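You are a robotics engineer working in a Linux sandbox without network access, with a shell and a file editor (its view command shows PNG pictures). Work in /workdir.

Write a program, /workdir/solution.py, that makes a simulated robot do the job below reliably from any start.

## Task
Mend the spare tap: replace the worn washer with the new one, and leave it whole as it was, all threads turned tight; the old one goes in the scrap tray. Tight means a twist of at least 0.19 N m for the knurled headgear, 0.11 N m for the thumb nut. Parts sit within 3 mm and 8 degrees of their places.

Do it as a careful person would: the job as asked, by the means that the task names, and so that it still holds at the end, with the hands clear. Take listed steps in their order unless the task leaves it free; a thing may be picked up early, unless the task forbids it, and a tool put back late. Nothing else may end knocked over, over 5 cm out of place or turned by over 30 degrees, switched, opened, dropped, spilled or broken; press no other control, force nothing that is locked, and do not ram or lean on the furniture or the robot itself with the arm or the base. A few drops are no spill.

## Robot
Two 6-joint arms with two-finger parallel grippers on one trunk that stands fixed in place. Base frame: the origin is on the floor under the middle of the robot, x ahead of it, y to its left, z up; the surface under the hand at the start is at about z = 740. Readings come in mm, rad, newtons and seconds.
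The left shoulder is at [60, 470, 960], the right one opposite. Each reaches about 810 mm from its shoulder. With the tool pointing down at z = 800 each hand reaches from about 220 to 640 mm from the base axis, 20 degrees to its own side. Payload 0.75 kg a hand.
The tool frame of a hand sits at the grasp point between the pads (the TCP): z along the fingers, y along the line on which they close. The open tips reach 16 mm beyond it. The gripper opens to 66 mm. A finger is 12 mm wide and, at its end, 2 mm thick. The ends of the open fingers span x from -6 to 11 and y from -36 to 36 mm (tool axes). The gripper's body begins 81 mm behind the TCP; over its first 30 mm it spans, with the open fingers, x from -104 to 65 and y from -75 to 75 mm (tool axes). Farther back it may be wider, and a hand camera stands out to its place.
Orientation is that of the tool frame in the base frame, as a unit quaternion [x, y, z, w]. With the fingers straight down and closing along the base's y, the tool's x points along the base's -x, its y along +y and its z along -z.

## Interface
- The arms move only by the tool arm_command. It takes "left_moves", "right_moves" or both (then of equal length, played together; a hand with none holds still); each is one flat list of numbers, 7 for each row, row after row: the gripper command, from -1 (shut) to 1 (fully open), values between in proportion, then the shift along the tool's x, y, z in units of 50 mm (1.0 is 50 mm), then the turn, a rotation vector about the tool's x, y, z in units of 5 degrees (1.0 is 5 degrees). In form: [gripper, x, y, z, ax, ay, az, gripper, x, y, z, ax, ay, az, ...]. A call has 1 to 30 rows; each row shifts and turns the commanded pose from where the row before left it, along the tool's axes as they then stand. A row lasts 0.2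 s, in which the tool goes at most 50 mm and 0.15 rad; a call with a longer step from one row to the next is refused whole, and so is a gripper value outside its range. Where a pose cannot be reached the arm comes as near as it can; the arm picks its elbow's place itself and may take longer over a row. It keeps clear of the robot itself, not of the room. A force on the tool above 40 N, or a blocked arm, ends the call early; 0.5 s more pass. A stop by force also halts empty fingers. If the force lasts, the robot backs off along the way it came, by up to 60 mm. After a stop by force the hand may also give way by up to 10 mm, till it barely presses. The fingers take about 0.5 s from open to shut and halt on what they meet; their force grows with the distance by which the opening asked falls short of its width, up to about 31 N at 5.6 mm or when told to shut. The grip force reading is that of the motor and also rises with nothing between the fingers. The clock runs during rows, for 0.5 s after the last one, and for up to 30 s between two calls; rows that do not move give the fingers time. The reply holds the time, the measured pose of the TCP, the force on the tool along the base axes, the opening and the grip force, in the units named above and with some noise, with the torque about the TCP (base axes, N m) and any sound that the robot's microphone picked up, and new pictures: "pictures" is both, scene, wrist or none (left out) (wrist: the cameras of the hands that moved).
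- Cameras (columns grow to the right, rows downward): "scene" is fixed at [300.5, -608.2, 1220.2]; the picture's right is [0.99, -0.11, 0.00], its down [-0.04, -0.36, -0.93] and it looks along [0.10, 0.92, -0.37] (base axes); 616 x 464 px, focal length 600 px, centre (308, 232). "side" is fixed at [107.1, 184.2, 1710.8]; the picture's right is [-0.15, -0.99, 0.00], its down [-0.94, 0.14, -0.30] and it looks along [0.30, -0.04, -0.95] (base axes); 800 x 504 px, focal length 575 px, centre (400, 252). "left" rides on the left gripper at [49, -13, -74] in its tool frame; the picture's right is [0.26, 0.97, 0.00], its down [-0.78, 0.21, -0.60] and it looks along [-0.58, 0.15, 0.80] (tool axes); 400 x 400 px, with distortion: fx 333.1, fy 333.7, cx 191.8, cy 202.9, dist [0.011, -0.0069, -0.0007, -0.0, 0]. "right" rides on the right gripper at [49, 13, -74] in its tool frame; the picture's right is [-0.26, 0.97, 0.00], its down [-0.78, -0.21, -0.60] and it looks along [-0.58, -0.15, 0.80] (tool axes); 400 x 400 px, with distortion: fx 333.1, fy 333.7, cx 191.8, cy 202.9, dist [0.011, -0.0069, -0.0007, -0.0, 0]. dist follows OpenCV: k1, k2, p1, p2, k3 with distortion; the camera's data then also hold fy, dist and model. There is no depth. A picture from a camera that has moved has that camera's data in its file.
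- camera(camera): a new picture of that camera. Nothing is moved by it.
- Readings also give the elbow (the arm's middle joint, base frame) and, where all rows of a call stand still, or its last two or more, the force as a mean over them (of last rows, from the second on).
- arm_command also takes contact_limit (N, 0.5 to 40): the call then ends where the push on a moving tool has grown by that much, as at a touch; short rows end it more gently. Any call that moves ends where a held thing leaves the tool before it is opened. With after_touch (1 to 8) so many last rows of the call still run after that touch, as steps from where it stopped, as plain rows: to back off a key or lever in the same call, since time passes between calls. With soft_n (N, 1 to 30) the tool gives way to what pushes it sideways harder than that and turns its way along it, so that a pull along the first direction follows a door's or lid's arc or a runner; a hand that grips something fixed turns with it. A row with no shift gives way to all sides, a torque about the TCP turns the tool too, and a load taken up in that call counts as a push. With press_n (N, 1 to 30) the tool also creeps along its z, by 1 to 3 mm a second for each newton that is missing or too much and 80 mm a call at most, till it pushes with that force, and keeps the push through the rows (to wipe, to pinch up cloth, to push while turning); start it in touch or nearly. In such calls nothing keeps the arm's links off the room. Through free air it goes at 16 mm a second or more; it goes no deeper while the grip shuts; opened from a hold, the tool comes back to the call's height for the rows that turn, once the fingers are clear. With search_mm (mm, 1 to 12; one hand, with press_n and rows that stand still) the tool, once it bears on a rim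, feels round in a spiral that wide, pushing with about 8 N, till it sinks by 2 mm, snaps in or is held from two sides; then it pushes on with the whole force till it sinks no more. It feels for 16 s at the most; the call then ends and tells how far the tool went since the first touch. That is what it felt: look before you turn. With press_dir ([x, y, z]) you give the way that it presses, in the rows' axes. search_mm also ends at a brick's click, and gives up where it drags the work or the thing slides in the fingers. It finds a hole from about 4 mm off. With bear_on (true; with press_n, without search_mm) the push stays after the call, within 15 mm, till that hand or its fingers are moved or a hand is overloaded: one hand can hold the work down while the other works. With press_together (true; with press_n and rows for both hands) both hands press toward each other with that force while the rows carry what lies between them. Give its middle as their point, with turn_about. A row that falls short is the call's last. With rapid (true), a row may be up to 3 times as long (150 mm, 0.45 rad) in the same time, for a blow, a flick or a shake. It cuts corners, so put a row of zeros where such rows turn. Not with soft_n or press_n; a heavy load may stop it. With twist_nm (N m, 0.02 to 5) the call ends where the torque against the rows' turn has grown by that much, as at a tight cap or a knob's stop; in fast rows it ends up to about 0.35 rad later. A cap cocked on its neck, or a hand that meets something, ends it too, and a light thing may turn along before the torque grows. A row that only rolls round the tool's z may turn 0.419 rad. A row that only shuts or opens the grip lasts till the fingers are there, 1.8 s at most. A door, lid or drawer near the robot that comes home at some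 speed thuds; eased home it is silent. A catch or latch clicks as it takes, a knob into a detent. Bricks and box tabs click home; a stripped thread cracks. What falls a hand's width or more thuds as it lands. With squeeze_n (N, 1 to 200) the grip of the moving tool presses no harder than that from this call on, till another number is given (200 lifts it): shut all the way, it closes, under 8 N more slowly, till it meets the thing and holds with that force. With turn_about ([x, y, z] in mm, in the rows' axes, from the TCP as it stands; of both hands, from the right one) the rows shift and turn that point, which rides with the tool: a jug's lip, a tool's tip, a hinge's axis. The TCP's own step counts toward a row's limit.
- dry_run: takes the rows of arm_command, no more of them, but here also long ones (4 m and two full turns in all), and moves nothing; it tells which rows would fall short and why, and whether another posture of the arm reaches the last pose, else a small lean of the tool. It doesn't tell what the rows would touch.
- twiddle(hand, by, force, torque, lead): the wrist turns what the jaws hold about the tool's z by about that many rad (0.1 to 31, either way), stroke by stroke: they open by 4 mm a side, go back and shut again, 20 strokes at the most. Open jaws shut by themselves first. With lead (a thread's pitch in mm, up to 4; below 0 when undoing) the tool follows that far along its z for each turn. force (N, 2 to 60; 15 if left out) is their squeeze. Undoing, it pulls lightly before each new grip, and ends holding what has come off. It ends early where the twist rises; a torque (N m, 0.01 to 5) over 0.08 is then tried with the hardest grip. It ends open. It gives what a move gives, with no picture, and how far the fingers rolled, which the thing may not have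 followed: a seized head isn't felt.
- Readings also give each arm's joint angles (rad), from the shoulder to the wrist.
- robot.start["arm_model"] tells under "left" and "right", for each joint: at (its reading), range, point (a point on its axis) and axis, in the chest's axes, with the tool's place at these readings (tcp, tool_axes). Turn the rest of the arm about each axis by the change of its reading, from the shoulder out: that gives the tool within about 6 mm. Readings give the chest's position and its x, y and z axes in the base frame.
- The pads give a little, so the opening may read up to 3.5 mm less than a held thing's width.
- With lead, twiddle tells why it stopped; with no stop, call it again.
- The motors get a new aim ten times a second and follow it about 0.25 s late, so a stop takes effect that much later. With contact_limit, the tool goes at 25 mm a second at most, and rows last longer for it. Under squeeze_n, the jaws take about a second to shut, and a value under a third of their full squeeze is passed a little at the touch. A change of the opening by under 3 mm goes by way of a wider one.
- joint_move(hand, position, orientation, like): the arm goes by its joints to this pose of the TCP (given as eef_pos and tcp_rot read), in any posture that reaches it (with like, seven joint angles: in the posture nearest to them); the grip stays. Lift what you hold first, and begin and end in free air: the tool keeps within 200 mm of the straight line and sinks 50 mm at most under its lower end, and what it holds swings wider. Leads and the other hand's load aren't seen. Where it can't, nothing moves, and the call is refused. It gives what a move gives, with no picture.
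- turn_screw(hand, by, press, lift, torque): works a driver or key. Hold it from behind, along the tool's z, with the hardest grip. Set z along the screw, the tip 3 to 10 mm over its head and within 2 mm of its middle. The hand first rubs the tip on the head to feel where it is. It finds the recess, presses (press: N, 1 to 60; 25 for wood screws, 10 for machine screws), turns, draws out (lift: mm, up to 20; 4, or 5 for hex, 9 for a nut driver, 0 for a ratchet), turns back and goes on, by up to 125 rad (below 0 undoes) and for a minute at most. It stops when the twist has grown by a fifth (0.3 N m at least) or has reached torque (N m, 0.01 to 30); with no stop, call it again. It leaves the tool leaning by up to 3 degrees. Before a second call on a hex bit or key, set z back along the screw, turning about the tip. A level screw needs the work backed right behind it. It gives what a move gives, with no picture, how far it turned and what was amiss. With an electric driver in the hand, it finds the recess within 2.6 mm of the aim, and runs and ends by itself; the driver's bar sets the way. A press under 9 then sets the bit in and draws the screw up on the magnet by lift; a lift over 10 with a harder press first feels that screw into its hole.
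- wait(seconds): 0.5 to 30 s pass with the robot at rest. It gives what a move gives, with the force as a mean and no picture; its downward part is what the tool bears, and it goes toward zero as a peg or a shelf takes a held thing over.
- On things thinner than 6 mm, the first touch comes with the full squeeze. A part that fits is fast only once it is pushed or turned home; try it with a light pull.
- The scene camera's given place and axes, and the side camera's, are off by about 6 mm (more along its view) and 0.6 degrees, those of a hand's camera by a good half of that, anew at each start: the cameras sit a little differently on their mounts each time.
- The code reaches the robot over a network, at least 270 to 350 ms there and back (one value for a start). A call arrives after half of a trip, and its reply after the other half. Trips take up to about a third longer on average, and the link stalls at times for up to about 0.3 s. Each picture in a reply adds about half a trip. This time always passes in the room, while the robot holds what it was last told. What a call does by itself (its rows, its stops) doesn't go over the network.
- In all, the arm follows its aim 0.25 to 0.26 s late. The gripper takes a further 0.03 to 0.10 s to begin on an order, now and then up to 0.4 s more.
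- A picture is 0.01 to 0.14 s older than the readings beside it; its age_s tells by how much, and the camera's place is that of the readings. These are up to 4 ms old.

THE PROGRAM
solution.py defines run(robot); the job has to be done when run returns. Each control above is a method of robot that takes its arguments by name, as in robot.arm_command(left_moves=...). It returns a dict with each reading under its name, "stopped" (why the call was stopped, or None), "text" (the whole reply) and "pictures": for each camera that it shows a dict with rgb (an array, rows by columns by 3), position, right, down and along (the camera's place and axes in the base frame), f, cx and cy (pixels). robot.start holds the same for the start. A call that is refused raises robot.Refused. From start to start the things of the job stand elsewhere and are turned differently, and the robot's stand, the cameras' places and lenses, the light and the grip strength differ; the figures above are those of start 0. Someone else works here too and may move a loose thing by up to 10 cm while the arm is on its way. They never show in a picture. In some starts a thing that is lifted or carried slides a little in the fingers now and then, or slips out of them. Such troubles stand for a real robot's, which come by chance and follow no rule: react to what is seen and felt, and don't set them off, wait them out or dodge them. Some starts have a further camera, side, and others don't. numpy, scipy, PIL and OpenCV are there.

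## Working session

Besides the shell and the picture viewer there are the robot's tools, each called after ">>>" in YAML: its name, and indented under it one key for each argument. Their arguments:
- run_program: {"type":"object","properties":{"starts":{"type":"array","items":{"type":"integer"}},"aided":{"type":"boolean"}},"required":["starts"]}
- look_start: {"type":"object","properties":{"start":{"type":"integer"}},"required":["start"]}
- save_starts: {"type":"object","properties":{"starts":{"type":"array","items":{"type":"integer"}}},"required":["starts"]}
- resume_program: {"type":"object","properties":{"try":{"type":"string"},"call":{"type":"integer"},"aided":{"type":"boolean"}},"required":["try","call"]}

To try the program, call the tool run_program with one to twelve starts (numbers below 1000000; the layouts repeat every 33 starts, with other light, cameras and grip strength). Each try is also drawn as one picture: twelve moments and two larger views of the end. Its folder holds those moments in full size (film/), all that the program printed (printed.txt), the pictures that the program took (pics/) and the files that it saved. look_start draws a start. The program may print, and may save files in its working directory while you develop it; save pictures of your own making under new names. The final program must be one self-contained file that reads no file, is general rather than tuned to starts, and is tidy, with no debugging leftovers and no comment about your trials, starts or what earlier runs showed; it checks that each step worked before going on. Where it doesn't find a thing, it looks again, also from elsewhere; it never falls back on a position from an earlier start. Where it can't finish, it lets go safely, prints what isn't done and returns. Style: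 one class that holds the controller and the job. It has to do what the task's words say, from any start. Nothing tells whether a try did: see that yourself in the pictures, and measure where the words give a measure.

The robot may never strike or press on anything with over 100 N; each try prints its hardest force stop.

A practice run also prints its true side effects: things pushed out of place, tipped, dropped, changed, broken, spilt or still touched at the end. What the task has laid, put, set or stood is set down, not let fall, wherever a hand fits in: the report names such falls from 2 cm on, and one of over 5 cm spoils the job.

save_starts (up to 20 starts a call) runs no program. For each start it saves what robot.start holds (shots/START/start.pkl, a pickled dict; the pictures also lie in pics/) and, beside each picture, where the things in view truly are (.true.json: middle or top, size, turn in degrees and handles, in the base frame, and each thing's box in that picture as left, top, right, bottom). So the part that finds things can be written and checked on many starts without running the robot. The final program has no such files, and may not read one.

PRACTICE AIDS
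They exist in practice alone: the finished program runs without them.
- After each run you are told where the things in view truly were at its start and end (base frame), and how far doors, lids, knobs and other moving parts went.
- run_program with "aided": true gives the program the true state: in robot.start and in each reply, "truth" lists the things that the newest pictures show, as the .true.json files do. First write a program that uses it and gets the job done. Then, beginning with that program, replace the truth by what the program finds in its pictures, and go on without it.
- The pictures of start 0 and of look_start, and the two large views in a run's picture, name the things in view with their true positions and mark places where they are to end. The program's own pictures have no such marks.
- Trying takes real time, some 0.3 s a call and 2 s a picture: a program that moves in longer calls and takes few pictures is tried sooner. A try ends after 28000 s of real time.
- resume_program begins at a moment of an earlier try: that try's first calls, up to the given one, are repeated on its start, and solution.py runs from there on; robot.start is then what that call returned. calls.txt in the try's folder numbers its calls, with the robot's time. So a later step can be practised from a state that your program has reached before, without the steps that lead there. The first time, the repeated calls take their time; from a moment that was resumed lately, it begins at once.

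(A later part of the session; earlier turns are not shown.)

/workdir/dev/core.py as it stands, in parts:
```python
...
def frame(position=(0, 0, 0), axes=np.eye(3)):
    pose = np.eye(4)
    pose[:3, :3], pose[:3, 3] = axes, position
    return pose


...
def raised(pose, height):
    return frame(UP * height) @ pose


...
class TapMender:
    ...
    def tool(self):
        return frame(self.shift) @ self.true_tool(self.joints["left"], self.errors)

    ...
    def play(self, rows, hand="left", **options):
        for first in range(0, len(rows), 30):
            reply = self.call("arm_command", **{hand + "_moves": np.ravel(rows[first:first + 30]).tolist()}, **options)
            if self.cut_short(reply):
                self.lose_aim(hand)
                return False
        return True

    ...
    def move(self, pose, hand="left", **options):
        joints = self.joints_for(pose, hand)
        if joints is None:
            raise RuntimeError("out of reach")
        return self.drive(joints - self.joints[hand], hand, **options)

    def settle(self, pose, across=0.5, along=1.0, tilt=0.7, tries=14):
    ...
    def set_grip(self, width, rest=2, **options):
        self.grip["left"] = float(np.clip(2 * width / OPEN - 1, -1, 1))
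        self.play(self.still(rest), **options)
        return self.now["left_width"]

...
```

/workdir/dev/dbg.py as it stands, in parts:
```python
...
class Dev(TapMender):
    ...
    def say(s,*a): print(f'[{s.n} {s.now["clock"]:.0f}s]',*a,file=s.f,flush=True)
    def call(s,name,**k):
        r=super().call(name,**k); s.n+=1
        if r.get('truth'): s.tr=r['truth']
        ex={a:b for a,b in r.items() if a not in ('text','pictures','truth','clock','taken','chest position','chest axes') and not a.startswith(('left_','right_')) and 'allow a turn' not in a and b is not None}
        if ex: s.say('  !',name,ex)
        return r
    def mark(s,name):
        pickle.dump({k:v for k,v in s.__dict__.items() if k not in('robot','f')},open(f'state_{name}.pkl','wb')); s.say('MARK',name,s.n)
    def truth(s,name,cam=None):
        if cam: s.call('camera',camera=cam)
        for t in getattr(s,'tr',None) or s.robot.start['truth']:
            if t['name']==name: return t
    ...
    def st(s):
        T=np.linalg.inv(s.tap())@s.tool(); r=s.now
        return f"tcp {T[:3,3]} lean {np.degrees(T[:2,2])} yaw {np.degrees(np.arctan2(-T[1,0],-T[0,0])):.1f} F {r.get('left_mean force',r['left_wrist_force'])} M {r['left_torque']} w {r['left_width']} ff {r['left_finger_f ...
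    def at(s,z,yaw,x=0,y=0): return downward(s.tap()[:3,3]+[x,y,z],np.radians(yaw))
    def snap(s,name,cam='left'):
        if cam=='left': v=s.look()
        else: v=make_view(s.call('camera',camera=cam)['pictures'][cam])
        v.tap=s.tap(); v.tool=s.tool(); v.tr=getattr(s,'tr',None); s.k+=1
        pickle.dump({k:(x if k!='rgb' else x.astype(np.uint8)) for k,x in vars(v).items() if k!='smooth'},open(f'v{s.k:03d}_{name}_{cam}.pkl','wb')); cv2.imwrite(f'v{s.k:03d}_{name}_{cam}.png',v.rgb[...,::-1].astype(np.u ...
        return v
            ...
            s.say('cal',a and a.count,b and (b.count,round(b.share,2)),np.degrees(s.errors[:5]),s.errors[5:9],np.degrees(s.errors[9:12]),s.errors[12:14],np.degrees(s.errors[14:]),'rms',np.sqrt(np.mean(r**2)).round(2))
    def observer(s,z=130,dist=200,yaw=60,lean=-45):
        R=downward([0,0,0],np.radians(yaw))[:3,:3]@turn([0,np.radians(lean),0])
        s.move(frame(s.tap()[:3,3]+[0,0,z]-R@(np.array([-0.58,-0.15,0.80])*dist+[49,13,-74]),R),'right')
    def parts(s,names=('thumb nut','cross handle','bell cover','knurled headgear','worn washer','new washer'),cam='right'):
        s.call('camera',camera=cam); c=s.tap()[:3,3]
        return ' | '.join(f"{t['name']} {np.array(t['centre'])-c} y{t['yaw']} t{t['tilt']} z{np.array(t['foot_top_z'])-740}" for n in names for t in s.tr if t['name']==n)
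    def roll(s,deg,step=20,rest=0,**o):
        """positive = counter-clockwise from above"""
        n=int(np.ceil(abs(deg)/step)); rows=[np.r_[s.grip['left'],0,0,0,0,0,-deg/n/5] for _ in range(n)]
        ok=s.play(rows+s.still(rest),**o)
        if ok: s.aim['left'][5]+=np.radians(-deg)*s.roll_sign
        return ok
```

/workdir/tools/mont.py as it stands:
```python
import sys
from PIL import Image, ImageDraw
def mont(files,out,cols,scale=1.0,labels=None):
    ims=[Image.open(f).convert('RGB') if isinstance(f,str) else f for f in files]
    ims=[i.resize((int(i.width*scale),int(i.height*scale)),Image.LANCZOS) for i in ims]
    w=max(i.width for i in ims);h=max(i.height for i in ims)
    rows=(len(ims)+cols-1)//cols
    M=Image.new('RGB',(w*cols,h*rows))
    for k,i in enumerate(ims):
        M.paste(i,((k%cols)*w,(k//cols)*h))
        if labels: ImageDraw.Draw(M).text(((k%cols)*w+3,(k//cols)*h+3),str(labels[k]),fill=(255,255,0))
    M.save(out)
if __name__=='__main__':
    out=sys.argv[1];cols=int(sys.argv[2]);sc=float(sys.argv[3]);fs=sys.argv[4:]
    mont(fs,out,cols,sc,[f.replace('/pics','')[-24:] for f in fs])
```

```bash
cd /workdir && cat runs/012_start1/log.txt; python tools/mont.py tmp/a.png 4 1 runs/012_start1/v*.png
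```

```text
[24 52s] thumb nut [ -0.55  -2.86 145.  ] y-90.0 t0 z[137. 153.] | cross handle [ -0.55  -2.86 130.  ] y-90.0 t0 z[124. 137.] | bell cover [-0.55 -2.86 98.  ] y-90.0 t0 z[ 78. 118.] | knurled headgear [ -0.55  -2.86 108.  ] y-90.0 t0 z[ 70. 146.] | new washer [117.45 -90.86  19.  ] y89.0 t0 z[ 0. 39.]
[24 52s] sign -1.0
[26 59s] 1 tcp [  0.42  -0.03 190.07] lean [-0.18  0.36] yaw 159.8 F [1.5, -3.1, 1.2] M [0.02, 0.14, 0.1] w 66.0 ff 0.1
[27 60s] 0 tcp [ -0.14   0.33 158.59] lean [0.07 0.04] yaw 159.4 F [0.7, -0.4, 2.4] M [0.1, -0.02, 0.04] w 66.0 ff 0.0
[27 60s] MARK atnut 27
[28 62s] tcp [ -0.26   0.33 156.68] lean [-0.08 -0.04] yaw 159.1 F [-0.29, -0.4, 3.39] M [0.02, -0.1, 0.01] w 21.8 ff 32.6
[31 64s] 3 tcp [ -0.26   0.34 156.67] lean [-0.16 -0.03] yaw 161.5 F [0.33, -0.49, 5.07] M [0.13, -0.02, -0.16] w 21.8 ff 32.1
[32 66s] 3 tcp [ -0.25   0.33 156.69] lean [0.   0.04] yaw 164.2 F [0.26, -0.35, 5.21] M [0.17, -0.06, -0.17] w 21.8 ff 32.6
[33 67s] 3 tcp [ -0.25   0.33 156.78] lean [-0.08  0.04] yaw 167.4 F [-2.25, 2.63, 3.62] M [0.02, -0.11, -0.11] w 21.8 ff 33.0
[34 69s] 3 tcp [ -0.25   0.24 156.78] lean [-0.16  0.03] yaw 170.7 F [-2.12, 2.76, 3.51] M [0.01, -0.14, -0.14] w 21.8 ff 33.3
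[35 70s] 3 tcp [ -0.25   0.23 156.78] lean [-0.13  0.01] yaw 173.6 F [-2.12, 2.84, 4.03] M [0.07, -0.07, -0.11] w 21.8 ff 32.6
[36 72s] 5 tcp [ -0.25   0.24 156.78] lean [-0.19  0.09] yaw 178.7 F [-1.93, 2.2, 4.44] M [0.04, -0.06, -0.12] w 21.8 ff 33.0
[37 73s] 10 tcp [ -0.25   0.13 156.78] lean [-0.08  0.02] yaw -171.2 F [-1.07, 0.85, 4.96] M [0.12, 0.06, -0.12] w 21.8 ff 32.8
[38 73s] thumb nut [ -0.55  -2.86 145.  ] y-61.0 t0 z[137. 153.] | cross handle [ -0.55  -2.86 130.  ] y-90.0 t0 z[124. 137.] | bell cover [-0.55 -2.86 98.  ] y-90.0 t0 z[ 78. 118.] | knurled headgear [ -0.55  -2.86 108.  ] y-90.0 t0 z[ 70. 146.] | new washer [117.45 -90.86  19.  ] y89.0 t0 z[ 0. 39.]
[39 75s] 30 tcp [ -0.14  -0.08 156.79] lean [0.07 0.05] yaw -141.2 F [0.05, -0.26, 5.5] M [0.12, 0.07, -0.14] w 21.8 ff 33.2
[40 75s] thumb nut [ -0.55  -2.86 145.  ] y-31.0 t0 z[137. 153.] | cross handle [ -0.55  -2.86 130.  ] y-90.0 t0 z[124. 137.] | bell cover [-0.55 -2.86 98.  ] y-90.0 t0 z[ 78. 118.] | knurled headgear [ -0.55  -2.86 108.  ] y-90.0 t0 z[ 70. 146.] | new washer [117.45 -90.86  19.  ] y89.0 t0 z[ 0. 39.]
[41 78s] 60 tcp [  0.15  -0.08 156.78] lean [ 0.08 -0.12] yaw -81.3 F [1.02, -1.76, 4.56] M [0.04, 0.09, -0.09] w 21.8 ff 33.2
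[42 78s] thumb nut [ -0.55  -2.86 145.  ] y28.0 t0 z[137. 153.] | cross handle [ -0.55  -2.86 130.  ] y-90.0 t0 z[124. 137.] | bell cover [-0.55 -2.86 98.  ] y-90.0 t0 z[ 78. 118.] | knurled headgear [ -0.55  -2.86 108.  ] y-90.0 t0 z[ 70. 146.] | new washer [117.45 -90.86  19.  ] y89.0 t0 z[ 0. 39.]
[43 80s] 90 tcp [  0.36   0.23 156.98] lean [0.03 0.03] yaw 9.0 F [1.44, -1.84, 6.58] M [0.16, 0.16, -0.09] w 21.8 ff 32.9
[44 80s] thumb nut [ -0.55  -2.86 145.  ] y118.0 t0 z[137. 153.] | cross handle [ -0.55  -2.86 130.  ] y-90.0 t0 z[124. 137.] | bell cover [-0.55 -2.86 98.  ] y-90.0 t0 z[ 78. 118.] | knurled headgear [ -0.55  -2.86 108.  ] y-90.0 t0 z[ 70. 146.] | new washer [117.45 -90.86  19.  ] y89.0 t0 z[ 0. 39.]
[45 83s] 90 tcp [  0.05   0.44 157.17] lean [-0.01 -0.04] yaw 98.7 F [-0.25, 0.32, 6.15] M [-0.05, -0.13, -0.13] w 21.8 ff 33.8
[46 83s] thumb nut [ -0.55  -2.86 145.  ] y-152.0 t0 z[137. 153.] | cross handle [ -0.55  -2.86 130.  ] y-90.0 t0 z[124. 137.] | bell cover [-0.55 -2.86 98.  ] y-90.0 t0 z[ 78. 118.] | knurled headgear [ -0.55  -2.86 108.  ] y-90.0 t0 z[ 70. 146.] | new washer [117.45 -90.86  19.  ] y89.0 t0 z[ 0. 39.]
[48 83s] MARK s1 48
```

View /workdir/tmp/a.png

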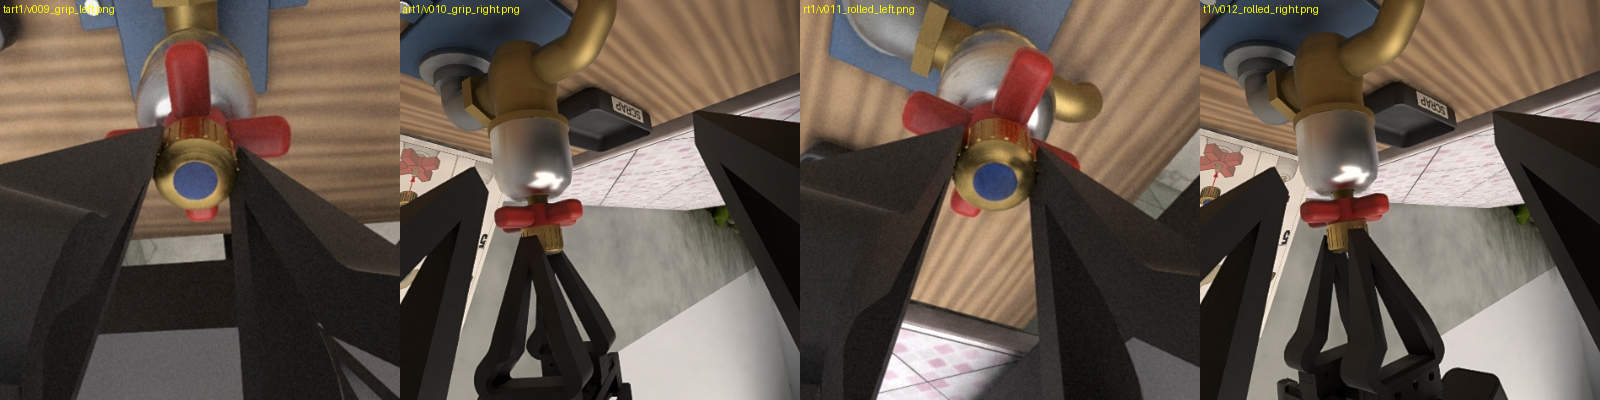

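```bash
cd /workdir && cat > solution.py <<'E'
import sys; sys.path.insert(0,'/workdir/dev')
from dbg import *
def run(robot):
    e=Dev(robot,'/workdir/runs/012_start1/state_s1.pkl')
    z=157.5
    for k in range(6):
        e.set_grip(34,2); e.say('open',e.st(),e.parts(['thumb nut']))
        e.roll(-300,23.5); 
        n=e.settle(e.at(z,-200),tries=4); e.say('settle',n,e.st())
        e.set_grip(0,3); e.say('grip',e.st())
        for j in range(2):
            e.move(raised(e.tool(),0.5)); e.roll(150,20,rest=2); e.say('rolled',e.st()); e.say('   ',e.parts(['thumb nut']))
        e.mark(f's{k+2}')
        e.snap('rolled','right')
        top=e.truth('thumb nut')['foot_top_z'][1]-740; z=top+4.5
        if top>163: break
E
```

```text
(no output)
```

>>> resume_program:
  try: "012_start1"
  call: 48
  aided: true

```text
start 1: the program ran to its end; ended at 214 s after 90 calls; force stops 1, the hardest at 47 N; side effects: tp nut is still touched; picture: runs/013_start1/film.png
truly, at the start (base frame, mm): new washer middle [454.0, 12.0, 759.0], turned 89.0 degrees; bell cover middle [336.0, 100.0, 838.0], turned -90.0 degrees; cross handle middle [336.0, 100.0, 870.0], turned -90.0 degrees; thumb nut middle [336.0, 100.0, 885.0], turned -90.0 degrees; scrap top [391.0, 265.0, 744.0], turned -88.0 degrees; scrap tray middle [391.0, 265.0, 753.0], turned -88.0 degrees; red tin middle [291.0, -235.0, 763.0], turned 0.0 degrees; yellow tin middle [471.0, -235.0, 763.0], turned 0.0 degrees; tap leaflet middle [633.0, 81.0, 873.0], turned -101.0 degrees
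truly, at the end (base frame, mm): new washer middle [454.0, 12.0, 759.0], turned 89.0 degrees; bell cover middle [336.0, 100.0, 838.0], turned -90.0 degrees; cross handle middle [336.0, 100.0, 870.0], turned -90.0 degrees; knurled headgear middle [336.0, 100.0, 848.0], turned -90.0 degrees; thumb nut middle [336.0, 100.0, 890.0], turned 125.0 degrees; scrap top [391.0, 265.0, 744.0], turned -88.0 degrees; scrap tray middle [391.0, 265.0, 753.0], turned -88.0 degrees; red tin middle [291.0, -235.0, 763.0], turned 0.0 degrees; tap leaflet middle [633.0, 81.0, 873.0], turned -101.0 degrees; yellow tin middle [471.0, -235.0, 763.0], turned 0.0 degrees; rice rack middle [331.0, -375.0, 755.0], turned -90.0 degrees
```

```bash
cd /workdir && cut -c1-210 runs/013_start1/log.txt; python tools/mont.py tmp/a.png 6 0.66 runs/013_start1/v*.png
```

```text
[50 86s] open tcp [ -0.34   0.64 155.09] lean [-0.27  0.35] yaw 98.9 F [-1.47, 1.69, 1.87] M [0.0, -0.09, 0.03] w 33.7 ff 0.1 thumb nut [ -0.55  -2.86 145.  ] y-152.0 t0 z[137. 153.]
[55 96s] settle -1 tcp [  0.55  -0.48 158.98] lean [ 0.16 -0.1 ] yaw 159.8 F [-1.9, 0.5, -0.7] M [-0.08, 0.01, 0.1] w 33.7 ff 0.1
[56 97s] grip tcp [  0.55  -0.28 158.98] lean [ 0.15 -0.09] yaw 159.4 F [0.52, -1.13, 0.47] M [0.08, 0.1, 0.1] w 21.8 ff 33.4
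[58 101s] rolled tcp [ -0.43   0.64 159.18] lean [-0.17  0.1 ] yaw -51.1 F [-0.71, 0.96, 1.13] M [0.06, 0.2, -0.11] w 21.8 ff 33.6
[59 101s]     thumb nut [ -0.55  -2.86 146.  ] y-3.0 t0 z[138. 154.]
[61 106s] rolled tcp [  0.16  -0.77 159.47] lean [ 0.07 -0.12] yaw 98.7 F [-0.32, 0.04, -1.74] M [-0.02, 0.14, -0.09] w 21.8 ff 33.3
[62 106s]     thumb nut [ -0.55  -2.86 146.  ] y147.0 t0 z[138. 154.]
[62 106s] MARK s2 62
[65 108s] open tcp [ -0.63   0.05 159.78] lean [-0.17  0.11] yaw 99.1 F [-2.49, 3.47, -1.98] M [-0.07, -0.06, -0.1] w 33.7 ff 0.0 thumb nut [ -0.55  -2.86 146.  ] y147.0 t0 z[138. 154.]
[70 117s] settle -1 tcp [ -0.04  -0.67 159.58] lean [ 0.16 -0.1 ] yaw 159.5 F [1.7, -0.9, 0.9] M [-0.1, -0.01, 0.1] w 33.7 ff 0.1
[71 119s] grip tcp [  0.18   0.02 159.5 ] lean [0.2  0.13] yaw 159.2 F [0.02, -1.09, 0.38] M [-0.05, -0.01, 0.09] w 21.8 ff 33.4
[73 123s] rolled tcp [ -0.32   0.43 159.49] lean [-0.01  0.14] yaw -51.4 F [1.24, -1.52, 1.3] M [0.08, 0.07, -0.14] w 21.8 ff 33.4
[74 123s]     thumb nut [ -0.55  -2.86 147.  ] y-64.0 t0 z[139. 155.]
[76 127s] rolled tcp [  0.16  -0.47 159.98] lean [ 0.24 -0.11] yaw 98.7 F [3.29, -3.75, -0.51] M [0.01, 0.14, -0.07] w 21.8 ff 33.6
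[77 127s]     thumb nut [ -0.55  -2.86 147.  ] y86.0 t0 z[139. 155.]
[77 127s] MARK s3 77
[80 130s] open tcp [  0.16  -0.47 159.98] lean [ 0.24 -0.11] yaw 98.7 F [2.15, -3.36, -0.33] M [-0.04, 0.01, 0.0] w 33.7 ff 0.0 thumb nut [ -0.55  -2.86 147.  ] y86.0 t0 z[139. 155.]
[85 139s] settle -1 tcp [ -1.32   0.24 159.79] lean [0.1  0.15] yaw 159.4 F [2.5, -4.9, 0.4] M [0.03, 0.09, 0.07] w 33.7 ff 0.0
[86 140s] grip tcp [ -1.22   0.44 159.69] lean [0.09 0.15] yaw 159.2 F [2.88, -5.22, 1.01] M [0.01, 0.09, 0.05] w 21.8 ff 33.0
[88 144s] rolled tcp [  0.28  -0.29 160.09] lean [ 0.39 -0.07] yaw -51.5 F [5.58, -6.98, 0.4] M [0.11, 0.11, -0.11] w 21.8 ff 32.7
[89 144s]     thumb nut [ -0.55  -2.86 147.  ] y-126.0 t0 z[139. 155.]
[91 149s] rolled tcp [ -0.12   0.73 160.19] lean [0.23 0.05] yaw 98.7 F [3.04, -3.95, -0.93] M [-0.08, -0.05, -0.05] w 21.8 ff 33.1
[92 149s]     thumb nut [ -0.55  -2.86 148.  ] y24.0 t0 z[140. 156.]
[92 149s] MARK s4 92
[95 151s] open tcp [ -0.51   1.64 160.3 ] lean [0.14 0.29] yaw 99.1 F [2.74, -3.29, -0.78] M [0.05, 0.08, 0.08] w 33.7 ff 0.0 thumb nut [ -0.55  -2.86 148.  ] y24.0 t0 z[140. 156.]
[100 160s] settle -1 tcp [ -0.52  -0.07 161.69] lean [0.18 0.02] yaw 159.5 F [-1.9, 2.4, 0.2] M [-0.03, 0.05, 0.09] w 33.7 ff 0.0
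[101 162s] grip tcp [ -0.13   0.14 161.57] lean [ 0.04 -0.07] yaw 159.4 F [-1.8, 1.55, 2.06] M [0.16, -0.08, 0.03] w 21.8 ff 32.8
[103 166s] rolled tcp [ -1.8    2.36 161.58] lean [-0.52  0.41] yaw -51.2 F [-1.26, 1.58, 0.6] M [0.11, 0.05, -0.1] w 21.8 ff 33.1
[104 166s]     thumb nut [ -0.55  -2.86 148.  ] y180.0 t0 z[140. 156.]
[106 170s] rolled tcp [  0.15  -2.48 161.95] lean [ 0.42 -0.59] yaw 98.7 F [0.52, -1.67, -9.24] M [-0.18, -0.01, -0.11] w 21.8 ff 33.1
[107 170s]     thumb nut [ -0.55  -2.86 149.  ] y-30.0 t0 z[141. 157.]
[107 170s] MARK s5 107
[110 173s] open tcp [ -1.52  -0.15 161.97] lean [-0.09  0.04] yaw 98.7 F [-0.16, -0.44, -3.15] M [-0.1, -0.07, -0.06] w 33.7 ff 0.1 thumb nut [ -0.55  -2.86 149.  ] y-30.0 t0 z[141. 157.]
[115 182s] settle -1 tcp [ -0.11  -0.07 162.5 ] lean [0.32 0.11] yaw 159.4 F [3.5, -4.5, -0.6] M [0.04, 0.05, 0.06] w 33.7 ff 0.1
[116 183s] grip tcp [  0.09   0.22 162.4 ] lean [0.32 0.11] yaw 159.3 F [3.47, -4.04, 1.23] M [0.07, 0.1, 0.07] w 21.8 ff 33.1
[118 186s]   ! arm_command {'stopped': 'stopped in row 5 (right hand): the force on the tool passed its limit at 47 N (the readings are from after the stop) (hand on the other arm); the commanded pose is now th
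[118 186s] rolled tcp [  7.17   3.67 162.03] lean [1.  0.1] yaw -153.6 F [5.0, -3.1, 0.5] M [0.46, 0.02, 0.04] w 18.7 ff 33.3
[119 186s]     thumb nut [ -0.55  -2.86 149.  ] y36.0 t0 z[141. 157.]
[120 188s]   ! arm_command {'stops so far': '1, the hardest at 47 N'}
[121 191s]   ! arm_command {'stops so far': '1, the hardest at 47 N'}
[121 191s] rolled tcp [ -8.36   0.62 161.97] lean [-1.2   0.67] yaw -5.3 F [-3.86, 0.52, 5.34] M [0.05, 0.32, -0.03] w 18.4 ff 33.4
[122 191s]     thumb nut [ -0.55  -2.86 149.  ] y-175.0 t0 z[141. 157.]
[122 191s] MARK s6 122
[124 193s]   ! arm_command {'stops so far': '1, the hardest at 47 N'}
[125 193s] open tcp [ -0.31   0.84 162.07] lean [ 0.12 -0.01] yaw -4.7 F [-0.32, -0.78, 1.21] M [-0.01, 0.11, -0.05] w 34.3 ff 0.0 thumb nut [ -0.55  -2.86 149.  ] y-175.0 t0 z[141. 157.]
[126 197s]   ! arm_command {'left hand out of reach, approached as far as the arm can': 'row 10 (row 10: joint 6 at its end (1 is at the shoulder); short by 1.0 mm and 0.175 rad)', 'stops so far': '1, the harde
[127 198s]   ! arm_command {'stops so far': '1, the hardest at 47 N'}
[128 200s]   ! arm_command {'stops so far': '1, the hardest at 47 N'}
[129 201s]   ! arm_command {'stops so far': '1, the hardest at 47 N'}
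[130 202s]   ! arm_command {'stops so far': '1, the hardest at 47 N'}
[130 202s] settle -1 tcp [  0.25  -0.17 161.66] lean [ 0.1  -0.32] yaw 159.4 F [-1.2, 0.0, -0.2] M [0.1, 0.07, 0.02] w 34.3 ff 0.1
[131 204s]   ! arm_command {'stops so far': '1, the hardest at 47 N'}
[131 204s] grip tcp [  0.26   0.03 161.67] lean [ 0.13 -0.2 ] yaw 159.4 F [-3.05, 4.17, 0.15] M [-0.29, -0.06, 0.02] w 22.1 ff 33.0
[132 205s]   ! arm_command {'stops so far': '1, the hardest at 47 N'}
[133 208s]   ! arm_command {'stops so far': '1, the hardest at 47 N'}
[133 208s] rolled tcp [ -0.32   0.73 161.97] lean [ 0.14 -0.06] yaw -51.4 F [0.01, -0.55, 3.01] M [0.24, 0.01, -0.14] w 22.1 ff 32.6
[134 208s]     thumb nut [ -0.55  -2.86 150.  ] y-25.0 t0 z[142. 158.]
[135 210s]   ! arm_command {'stops so far': '1, the hardest at 47 N'}
[136 213s]   ! arm_command {'stops so far': '1, the hardest at 47 N'}
[136 213s] rolled tcp [  0.16  -0.26 162.05] lean [ 0.08 -0.28] yaw 98.7 F [0.08, -0.52, -0.1] M [-0.03, -0.07, -0.12] w 22.1 ff 32.9
[137 213s]     thumb nut [ -0.55  -2.86 150.  ] y125.0 t0 z[142. 158.]
[137 213s] MARK s7 137
```

View /workdir/tmp/a.png

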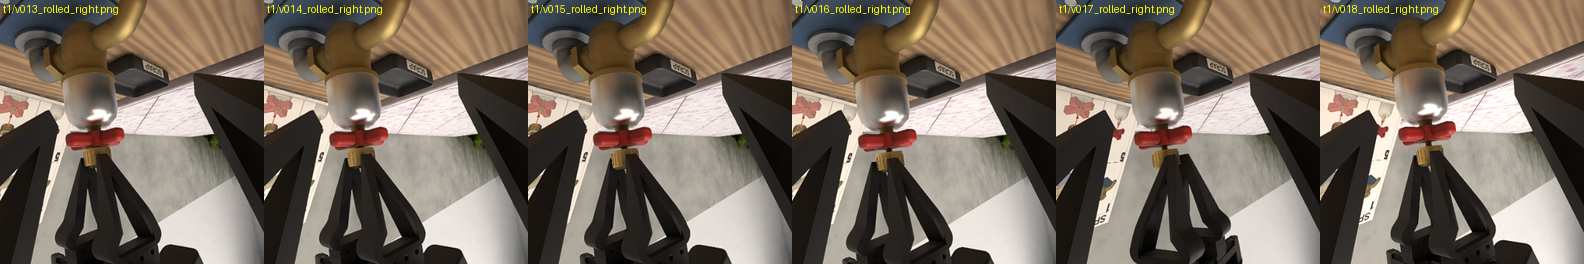

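```bash
cd /workdir && python - <<'E'
s=open('dev/dbg.py').read()
s=s.replace("and 'allow a turn' not in a and b","and 'allow a turn' not in a and 'stops so' not in a and b")
s=s.replace("def observer(s,z=130,dist=200,","def observer(s,z=130,dist=260,")
s+='''    def strokes(s,deg,up,width=34,**o):
        """open, roll back, shut, roll by deg, rising by up"""
        n=int(np.ceil(abs(deg)/23.5)); g=2*width/66-1
        rows=[np.r_[g,np.zeros(6)]]+[np.r_[g,0,0,0,0,0,deg/n/5] for _ in range(n)]+[np.r_[-1,np.zeros(6)]]+[np.r_[-1,0,0,0,0,0,-deg/n/5] for _ in range(n)]
        s.grip['left']=-1; return s.play(rows,**o)
'''
open('dev/dbg.py','w').write(s)
E
cat > solution.py <<'E'
import sys; sys.path.insert(0,'/workdir/dev')
from dbg import *
def run(robot):
    e=Dev(robot,'/workdir/runs/013_start1/state_s7.pkl')
    e.observer()
    for k in range(7):
        top=e.truth('thumb nut')['foot_top_z'][1]-740; z=top+4.5
        e.move(raised(e.tool(),1.0))
        e.strokes(300,0); e.say('rolled',e.st()); e.say('   ',e.parts(['thumb nut']))
        e.mark(f's{k+8}')
        e.snap('rolled','right')
    e.move(raised(e.tool(),20),speed=30,contact_limit=10); e.say('lift',e.st()); e.say('   ',e.parts(['thumb nut'])); e.snap('lift','right'); e.snap('lift'); e.mark('lift')
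E
```

```text
(no output)
```

>>> resume_program:
  try: "013_start1"
  call: 137
  aided: true

```text
start 1: the program ran to its end; ended at 285 s after 33 calls; force stops 1, the hardest at 47 N; side effects: tp nut is still touched; picture: runs/014_start1/film.png
truly, at the start (base frame, mm): new washer middle [454.0, 12.0, 759.0], turned 89.0 degrees; bell cover middle [336.0, 100.0, 838.0], turned -90.0 degrees; cross handle middle [336.0, 100.0, 870.0], turned -90.0 degrees; thumb nut middle [336.0, 100.0, 885.0], turned -90.0 degrees; scrap top [391.0, 265.0, 744.0], turned -88.0 degrees; scrap tray middle [391.0, 265.0, 753.0], turned -88.0 degrees; red tin middle [291.0, -235.0, 763.0], turned 0.0 degrees; yellow tin middle [471.0, -235.0, 763.0], turned 0.0 degrees; tap leaflet middle [633.0, 81.0, 873.0], turned -101.0 degrees
truly, at the end (base frame, mm): new washer middle [454.0, 12.0, 759.0], turned 89.0 degrees; bell cover middle [336.0, 100.0, 838.0], turned -90.0 degrees; cross handle middle [336.0, 100.0, 870.0], turned -90.0 degrees; knurled headgear middle [336.0, 100.0, 848.0], turned -90.0 degrees; thumb nut middle [335.0, 102.0, 904.0], turned 54.0 degrees; scrap top [391.0, 265.0, 744.0], turned -88.0 degrees; scrap tray middle [391.0, 265.0, 753.0], turned -88.0 degrees; red tin middle [291.0, -235.0, 763.0], turned 0.0 degrees; tap leaflet middle [633.0, 81.0, 873.0], turned -101.0 degrees; yellow tin middle [471.0, -235.0, 763.0], turned 0.0 degrees; rice rack middle [331.0, -375.0, 755.0], turned -90.0 degrees
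```

```bash
cd /workdir; cut -c1-200 runs/014_start1/log.txt; python tools/mont.py tmp/a.png 5 0.8 runs/014_start1/v*.png
```

```text
[140 224s] rolled tcp [  0.17   0.24 162.96] lean [-0.01 -0.19] yaw 98.0 F [-2.5, 3.0, 0.1] M [-0.01, -0.13, -0.06] w 21.8 ff 33.4
[141 224s]     thumb nut [ -0.55  -2.86 151.  ] y63.0 t0 z[143. 159.]
[141 224s] MARK s8 141
[144 234s] rolled tcp [  0.09   0.84 163.18] lean [-0.02  0.13] yaw 98.2 F [-4.4, 3.9, 1.0] M [-0.1, -0.09, -0.07] w 21.8 ff 32.8
[145 234s]     thumb nut [ -0.55  -2.86 151.  ] y2.0 t0 z[143. 159.]
[145 234s] MARK s9 145
[148 243s] rolled tcp [ -0.32   0.15 163.57] lean [-0.01 -0.03] yaw 98.1 F [0.1, 0.2, -0.2] M [-0.03, -0.1, -0.08] w 21.8 ff 33.6
[149 243s]     thumb nut [ -0.55  -2.86 151.  ] y-59.0 t0 z[143. 159.]
[149 243s] MARK s10 149
[152 252s] rolled tcp [ -0.11   0.55 163.88] lean [-0.01  0.13] yaw 98.4 F [-0.9, 1.1, 1.3] M [-0.08, -0.05, -0.06] w 21.8 ff 33.6
[153 252s]     thumb nut [ -0.55  -2.86 151.  ] y-121.0 t0 z[143. 159.]
[153 252s] MARK s11 153
[156 262s] rolled tcp [  0.08   0.05 164.16] lean [-0.09 -0.12] yaw 98.4 F [2.4, -3.2, 0.6] M [0.05, 0.04, -0.07] w 21.8 ff 33.2
[157 262s]     thumb nut [ -0.55  -2.86 151.  ] y177.0 t0 z[143. 159.]
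[157 262s] MARK s12 157
[160 271s] rolled tcp [ -0.11   0.85 164.77] lean [-0.18  0.12] yaw 98.6 F [-0.4, 1.3, -0.7] M [-0.06, -0.05, -0.04] w 21.8 ff 33.2
[161 271s]     thumb nut [ -0.55  -2.86 151.  ] y115.0 t0 z[143. 159.]
[161 271s] MARK s13 161
[164 281s] rolled tcp [  0.08   0.05 164.96] lean [-0.16 -0.04] yaw 99.1 F [0.1, -1.4, 0.3] M [-0.09, 0.07, -0.05] w 21.8 ff 33.0
[165 281s]     thumb nut [ -0.55  -2.86 151.  ] y54.0 t0 z[143. 159.]
[165 281s] MARK s14 165
[167 284s] lift tcp [ -1.01   2.19 177.3 ] lean [-0.76  0.99] yaw 99.5 F [-0.6, 1.0, -4.4] M [-0.09, -0.03, -0.07] w 21.8 ff 32.9
[168 284s]     thumb nut [ -1.55   0.14 163.  ] y54.0 t1 z[155. 172.]
[170 284s] MARK lift 170
```

View /workdir/tmp/a.png

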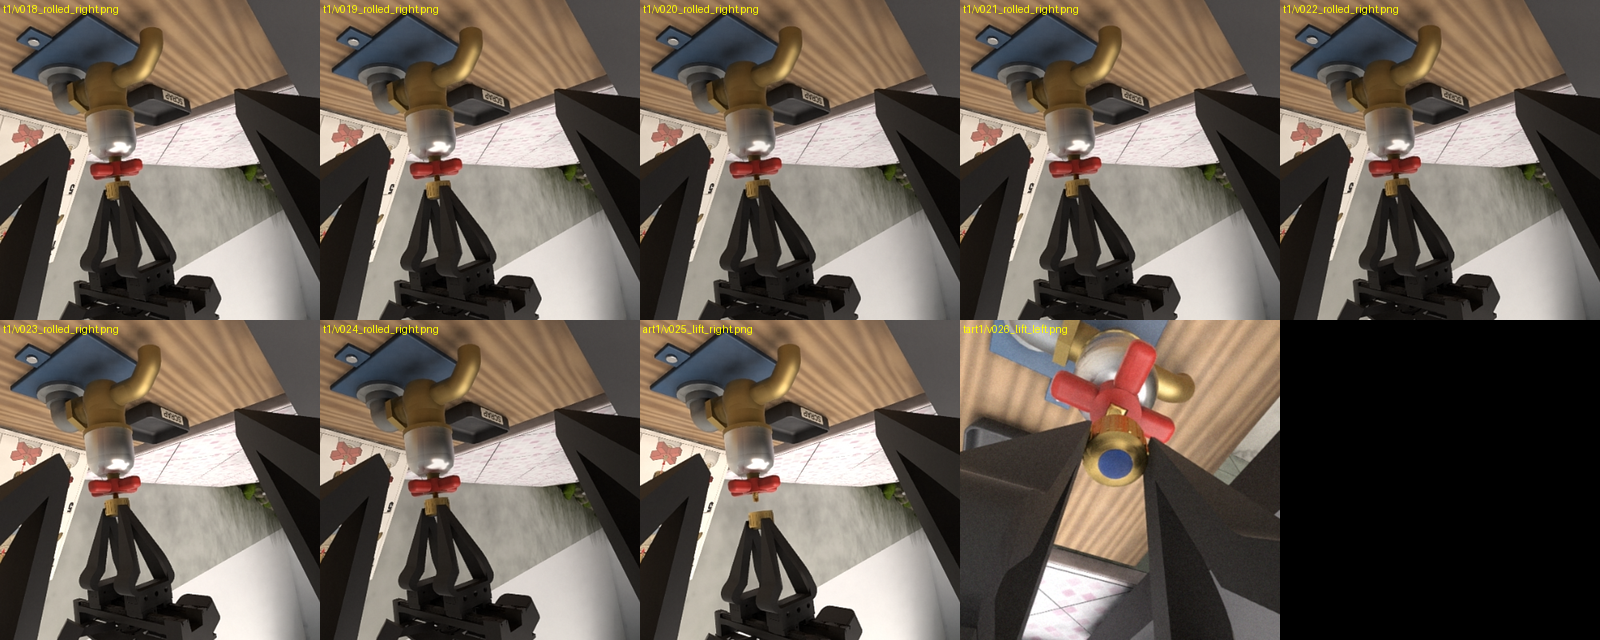

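```bash
cd /workdir && cat >> dev/dbg.py <<'E'
    def go(s,z,yaw,x=0,y=0,dx=0,tries=5,**k):
        p=s.at(z,yaw,x,y)@frame([-dx,0,0]); s.move(p,**k); n=s.settle(p,tries=tries) if tries else None; s.say('go',z,yaw,x,y,n,s.st())
    def lift(s,dz,**k):
        ok=s.move(raised(s.tool(),dz),**k); s.say('lift',dz,ok,s.st())
E
cat > solution.py <<'E'
import sys; sys.path.insert(0,'/workdir/dev')
from dbg import *
def run(robot):
    e=Dev(robot,'/workdir/runs/014_start1/state_lift.pkl')
    e.lift(30); e.go(210,-20,tries=0); e.snap('nut_high'); e.snap('nut_high','right')
    e.go(210,0,-70,200,tries=0); e.go(45,0,-70,200); e.go(21,0,-70,200,tries=0,speed=30); e.snap('nut_down'); e.set_grip(50); e.say(e.st()); e.lift(50); e.snap('nut_left'); e.say(e.parts(cam='left'))
    e.go(200,0,-70,200,tries=0); e.go(190,-45,dx=3); e.snap('handle_top'); e.snap('handle_top','right')
    e.go(160,-45,dx=3); e.snap('handle_top'); e.go(139,-45,dx=3); e.mark('athandle'); e.snap('athandle')
    e.set_grip(0,3); e.say(e.st()); e.snap('hgrip'); e.snap('hgrip','right')
    e.lift(10,speed=30,contact_limit=15); e.say(e.parts()); e.lift(30,speed=30,contact_limit=15); e.say(e.parts()); e.snap('hlift'); e.snap('hlift','right'); e.mark('hlift')
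E
```

```text
(no output)
```

>>> resume_program:
  try: "014_start1"
  call: 170
  aided: true

```text
start 1: the program ran to its end; ended at 350 s after 47 calls; force stops 0; side effects: tp handle is still touched; picture: runs/015_start1/film.png
truly, at the start (base frame, mm): new washer middle [454.0, 12.0, 759.0], turned 89.0 degrees; bell cover middle [336.0, 100.0, 838.0], turned -90.0 degrees; cross handle middle [336.0, 100.0, 870.0], turned -90.0 degrees; thumb nut middle [336.0, 100.0, 885.0], turned -90.0 degrees; scrap top [391.0, 265.0, 744.0], turned -88.0 degrees; scrap tray middle [391.0, 265.0, 753.0], turned -88.0 degrees; red tin middle [291.0, -235.0, 763.0], turned 0.0 degrees; yellow tin middle [471.0, -235.0, 763.0], turned 0.0 degrees; tap leaflet middle [633.0, 81.0, 873.0], turned -101.0 degrees
truly, at the end (base frame, mm): new washer middle [454.0, 12.0, 759.0], turned 89.0 degrees; bell cover middle [336.0, 100.0, 838.0], turned -90.0 degrees; cross handle middle [336.0, 100.0, 906.0], turned -91.0 degrees; knurled headgear middle [336.0, 100.0, 848.0], turned -90.0 degrees; thumb nut middle [268.0, 302.0, 748.0], turned -45.0 degrees; scrap top [391.0, 265.0, 744.0], turned -88.0 degrees; scrap tray middle [391.0, 265.0, 753.0], turned -88.0 degrees; red tin middle [291.0, -235.0, 763.0], turned 0.0 degrees; tap leaflet middle [633.0, 81.0, 873.0], turned -101.0 degrees; yellow tin middle [471.0, -235.0, 763.0], turned 0.0 degrees; rice rack middle [331.0, -375.0, 755.0], turned -90.0 degrees
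```

```bash
cd /workdir && d=$(ls -d runs/* | tail -1); echo $d; cut -c1-330 $d/log.txt; python tools/mont.py tmp/a.png 4 1 $d/v*.png
```

```text
runs/015_start1
[171 287s] lift 30 True tcp [ -2.18   2.92 207.67] lean [-0.98  1.08] yaw 99.5 F [-0.7, 0.8, -3.6] M [0.0, -0.13, 0.02] w 21.8 ff 33.4
[172 291s] go 210 -20 0 0 None tcp [  1.28  -0.64 213.51] lean [ 0.25 -0.41] yaw -20.0 F [3.3, -4.7, -1.6] M [0.05, -0.04, 0.05] w 21.8 ff 32.9
[175 296s] go 210 0 -70 200 None tcp [-65.01 199.73 215.75] lean [ 0.83 -0.98] yaw -0.1 F [4.4, -4.9, -0.6] M [-0.01, -0.09, 0.06] w 21.8 ff 33.0
[179 302s] go 45 0 -70 200 3 tcp [-68.09 200.42  44.56] lean [ 0.06 -0.15] yaw -0.5 F [1.0, -0.8, -2.2] M [-0.03, -0.07, 0.04] w 21.8 ff 33.1
[180 304s] go 21 0 -70 200 None tcp [-68.41 201.56  21.66] lean [0.01 0.11] yaw -0.5 F [1.6, 0.3, 6.7] M [0.03, 0.07, -0.01] w 21.8 ff 32.9
[182 308s] tcp [-68.08 201.84  21.66] lean [0.25 0.22] yaw -0.6 F [0.33, 0.11, 0.24] M [-0.09, -0.02, 0.01] w 49.6 ff 0.0
[183 309s] lift 50 True tcp [-70.99 201.26  70.58] lean [-0.32 -0.04] yaw -0.5 F [-1.2, 0.0, -5.3] M [-0.01, -0.1, 0.05] w 49.6 ff 0.1
[185 309s] thumb nut [-68.55 199.14   8.  ] y-45.0 t0 z[ 0. 16.] | cross handle [ -0.55  -2.86 130.  ] y-90.0 t0 z[124. 137.] | bell cover [-0.55 -2.86 98.  ] y-90.0 t0 z[ 78. 118.] | knurled headgear [ -0.55  -2.86 108.  ] y-90.0 t0 z[ 70. 146.] | new washer [117.45 -90.86  19.  ] y89.0 t0 z[ 0. 39.]
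[186 313s] go 200 0 -70 200 None tcp [-68.65 200.31 197.73] lean [ 0.04 -0.17] yaw -0.7 F [0.3, 0.7, -4.3] M [0.0, -0.03, -0.04] w 49.6 ff 0.1
[192 324s] go 190 -45 0 0 -1 tcp [  2.71  -2.96 191.75] lean [ 0.24 -0.07] yaw -45.3 F [-0.5, 0.1, -0.4] M [-0.1, 0.05, 0.06] w 49.6 ff 0.0
[200 332s] go 160 -45 0 0 -1 tcp [  2.07  -2.29 158.89] lean [0.05 0.11] yaw -45.3 F [2.9, -5.7, -1.3] M [0.08, 0.12, 0.06] w 49.6 ff 0.2
[207 340s] go 139 -45 0 0 -1 tcp [  2.16  -1.73 138.61] lean [ 0.34 -0.05] yaw -45.2 F [-2.9, 4.1, -0.2] M [-0.12, -0.01, 0.1] w 49.6 ff 0.0
[207 340s] MARK athandle 207
[209 343s] tcp [  2.05  -1.93 138.5 ] lean [ 0.28 -0.16] yaw -45.6 F [-1.3, 1.64, 0.51] M [0.06, 0.1, 0.11] w 30.6 ff 32.8
[212 345s] lift 10 True tcp [  1.51  -1.49 143.22] lean [-0.29  0.5 ] yaw -45.6 F [0.6, -0.1, -5.8] M [-0.09, -0.11, 0.0] w 30.6 ff 32.8
[213 345s] thumb nut [-68.55 199.14   8.  ] y-45.0 t0 z[ 0. 16.] | cross handle [ -0.55  -2.86 136.  ] y-91.0 t2 z[128. 143.] | bell cover [-0.55 -2.86 98.  ] y-90.0 t0 z[ 78. 118.] | knurled headgear [ -0.55  -2.86 108.  ] y-90.0 t0 z[ 70. 146.] | new washer [117.45 -90.86  19.  ] y89.0 t0 z[ 0. 39.]
[214 348s] lift 30 True tcp [  1.54  -1.56 173.08] lean [0.01 0.27] yaw -45.5 F [-0.2, 1.3, -5.0] M [-0.09, -0.02, -0.04] w 30.6 ff 32.8
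[215 348s] thumb nut [-68.55 199.14   8.  ] y-45.0 t0 z[ 0. 16.] | cross handle [ -0.55  -2.86 165.  ] y-91.0 t1 z[158. 173.] | bell cover [-0.55 -2.86 98.  ] y-90.0 t0 z[ 78. 118.] | knurled headgear [ -0.55  -2.86 108.  ] y-90.0 t0 z[ 70. 146.] | new washer [117.45 -90.86  19.  ] y89.0 t0 z[ 0. 39.]
[217 348s] MARK hlift 217
```

View /workdir/tmp/a.png

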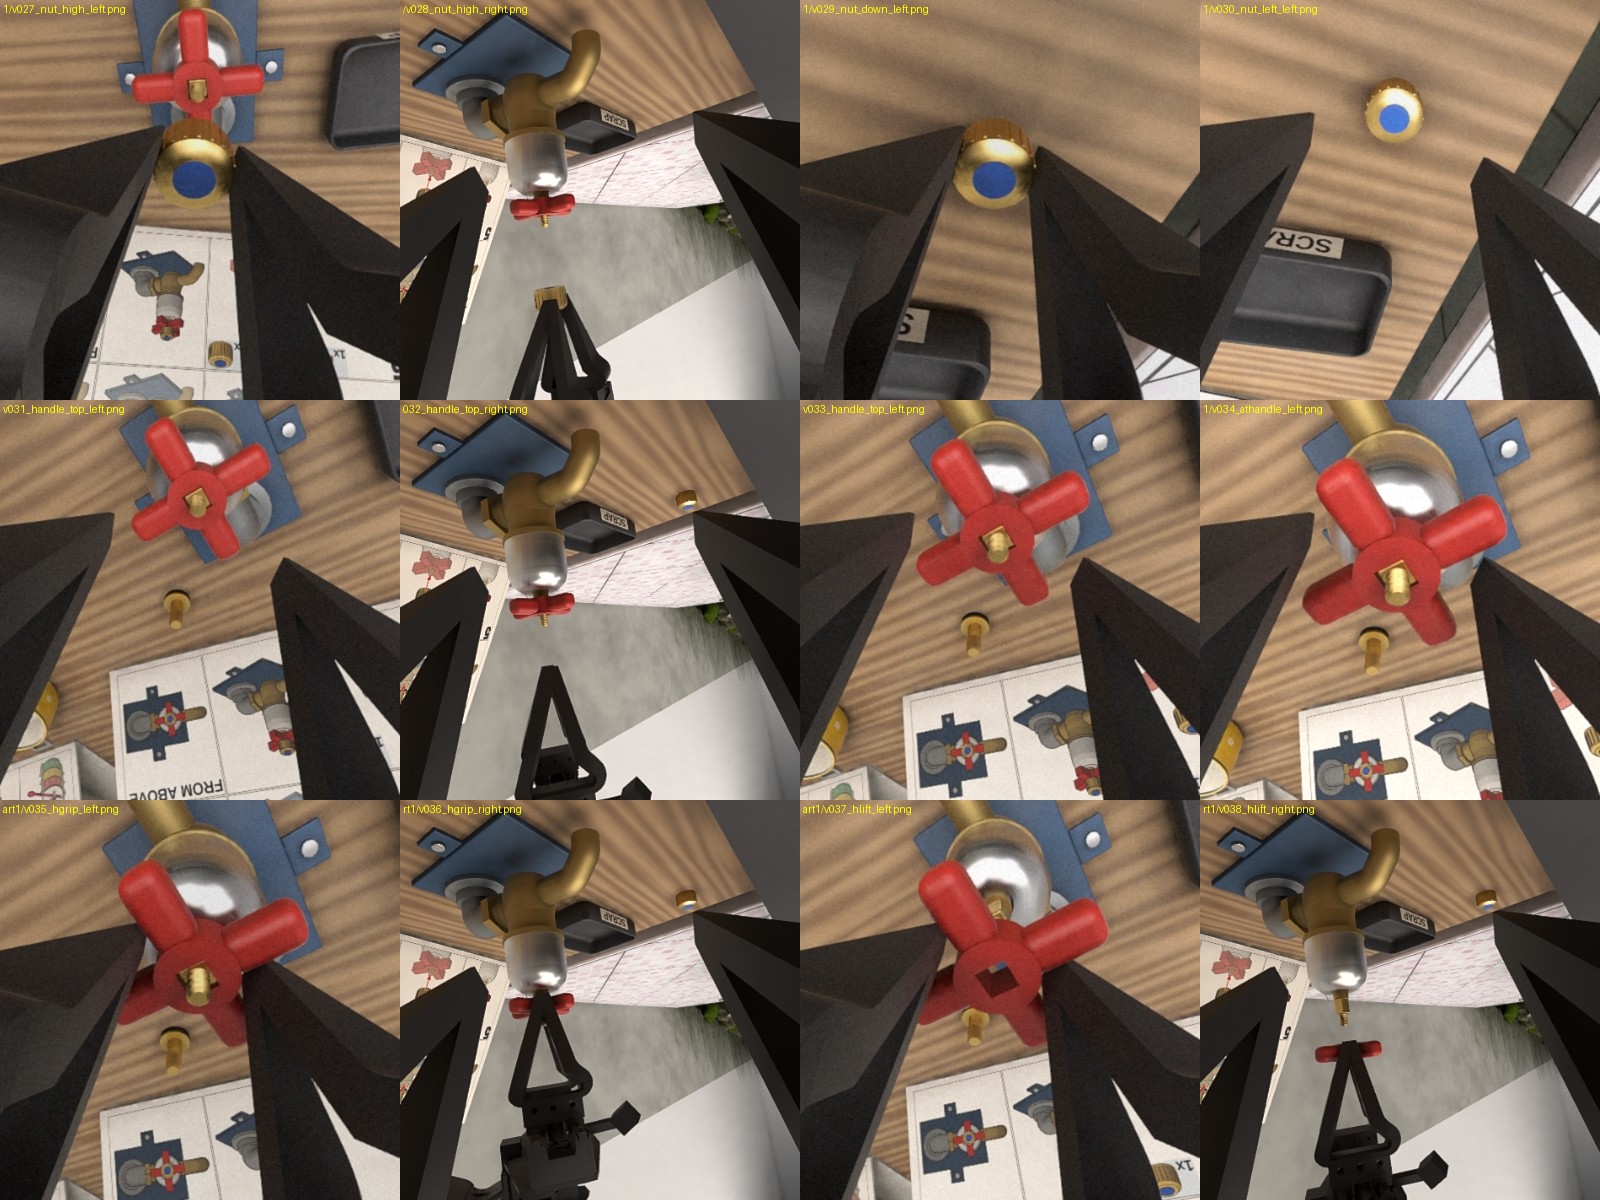

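```bash
cd /workdir && cat > solution.py <<'E'
import sys; sys.path.insert(0,'/workdir/dev')
from dbg import *
def run(robot):
    e=Dev(robot,'/workdir/runs/015_start1/state_hlift.pkl')
    e.go(210,-45,tries=0); e.snap('h_high')
    e.go(200,-45,-60,120,tries=0); e.go(45,-45,-60,120,tries=2); e.go(17,-45,-60,120,tries=0,speed=30); e.snap('h_down'); e.set_grip(60); e.say(e.st()); e.lift(50); e.snap('h_left'); e.say(e.parts(cam='left'))
    e.go(200,0,-60,120,tries=0); e.set_grip(66); e.go(190,0,dx=2); e.snap('bell_top'); e.snap('bell_top','right')
    e.go(150,0,dx=2); e.snap('bell_top'); e.go(108,0,dx=2); e.mark('atbell'); e.snap('atbell')
    e.set_grip(0,3); e.say(e.st()); e.snap('bgrip'); e.snap('bgrip','right')
    e.lift(15,speed=30,contact_limit=15); e.say(e.parts()); e.go(195,0,dx=2,speed=50); e.say(e.parts()); e.snap('blift'); e.snap('blift','right'); e.mark('blift')
E
```

```text
(no output)
```

>>> resume_program:
  try: "015_start1"
  call: 217
  aided: true

```text
start 1: the program ran to its end; ended at 406 s after 45 calls; force stops 0; side effects: tp cover is still touched; picture: runs/016_start1/film.png
truly, at the start (base frame, mm): new washer middle [454.0, 12.0, 759.0], turned 89.0 degrees; bell cover middle [336.0, 100.0, 838.0], turned -90.0 degrees; cross handle middle [336.0, 100.0, 870.0], turned -90.0 degrees; thumb nut middle [336.0, 100.0, 885.0], turned -90.0 degrees; scrap top [391.0, 265.0, 744.0], turned -88.0 degrees; scrap tray middle [391.0, 265.0, 753.0], turned -88.0 degrees; red tin middle [291.0, -235.0, 763.0], turned 0.0 degrees; yellow tin middle [471.0, -235.0, 763.0], turned 0.0 degrees; tap leaflet middle [633.0, 81.0, 873.0], turned -101.0 degrees
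truly, at the end (base frame, mm): new washer middle [454.0, 12.0, 759.0], turned 89.0 degrees; bell cover middle [336.0, 101.0, 928.0], turned -90.0 degrees; cross handle middle [274.0, 225.0, 746.0], turned -91.0 degrees; knurled headgear middle [336.0, 100.0, 848.0], turned -90.0 degrees; thumb nut middle [268.0, 302.0, 748.0], turned -45.0 degrees; scrap top [391.0, 265.0, 744.0], turned -88.0 degrees; scrap tray middle [391.0, 265.0, 753.0], turned -88.0 degrees; red tin middle [291.0, -235.0, 763.0], turned 0.0 degrees; tap leaflet middle [633.0, 81.0, 873.0], turned -101.0 degrees; yellow tin middle [471.0, -235.0, 763.0], turned 0.0 degrees; rice rack middle [331.0, -375.0, 755.0], turned -90.0 degrees
```

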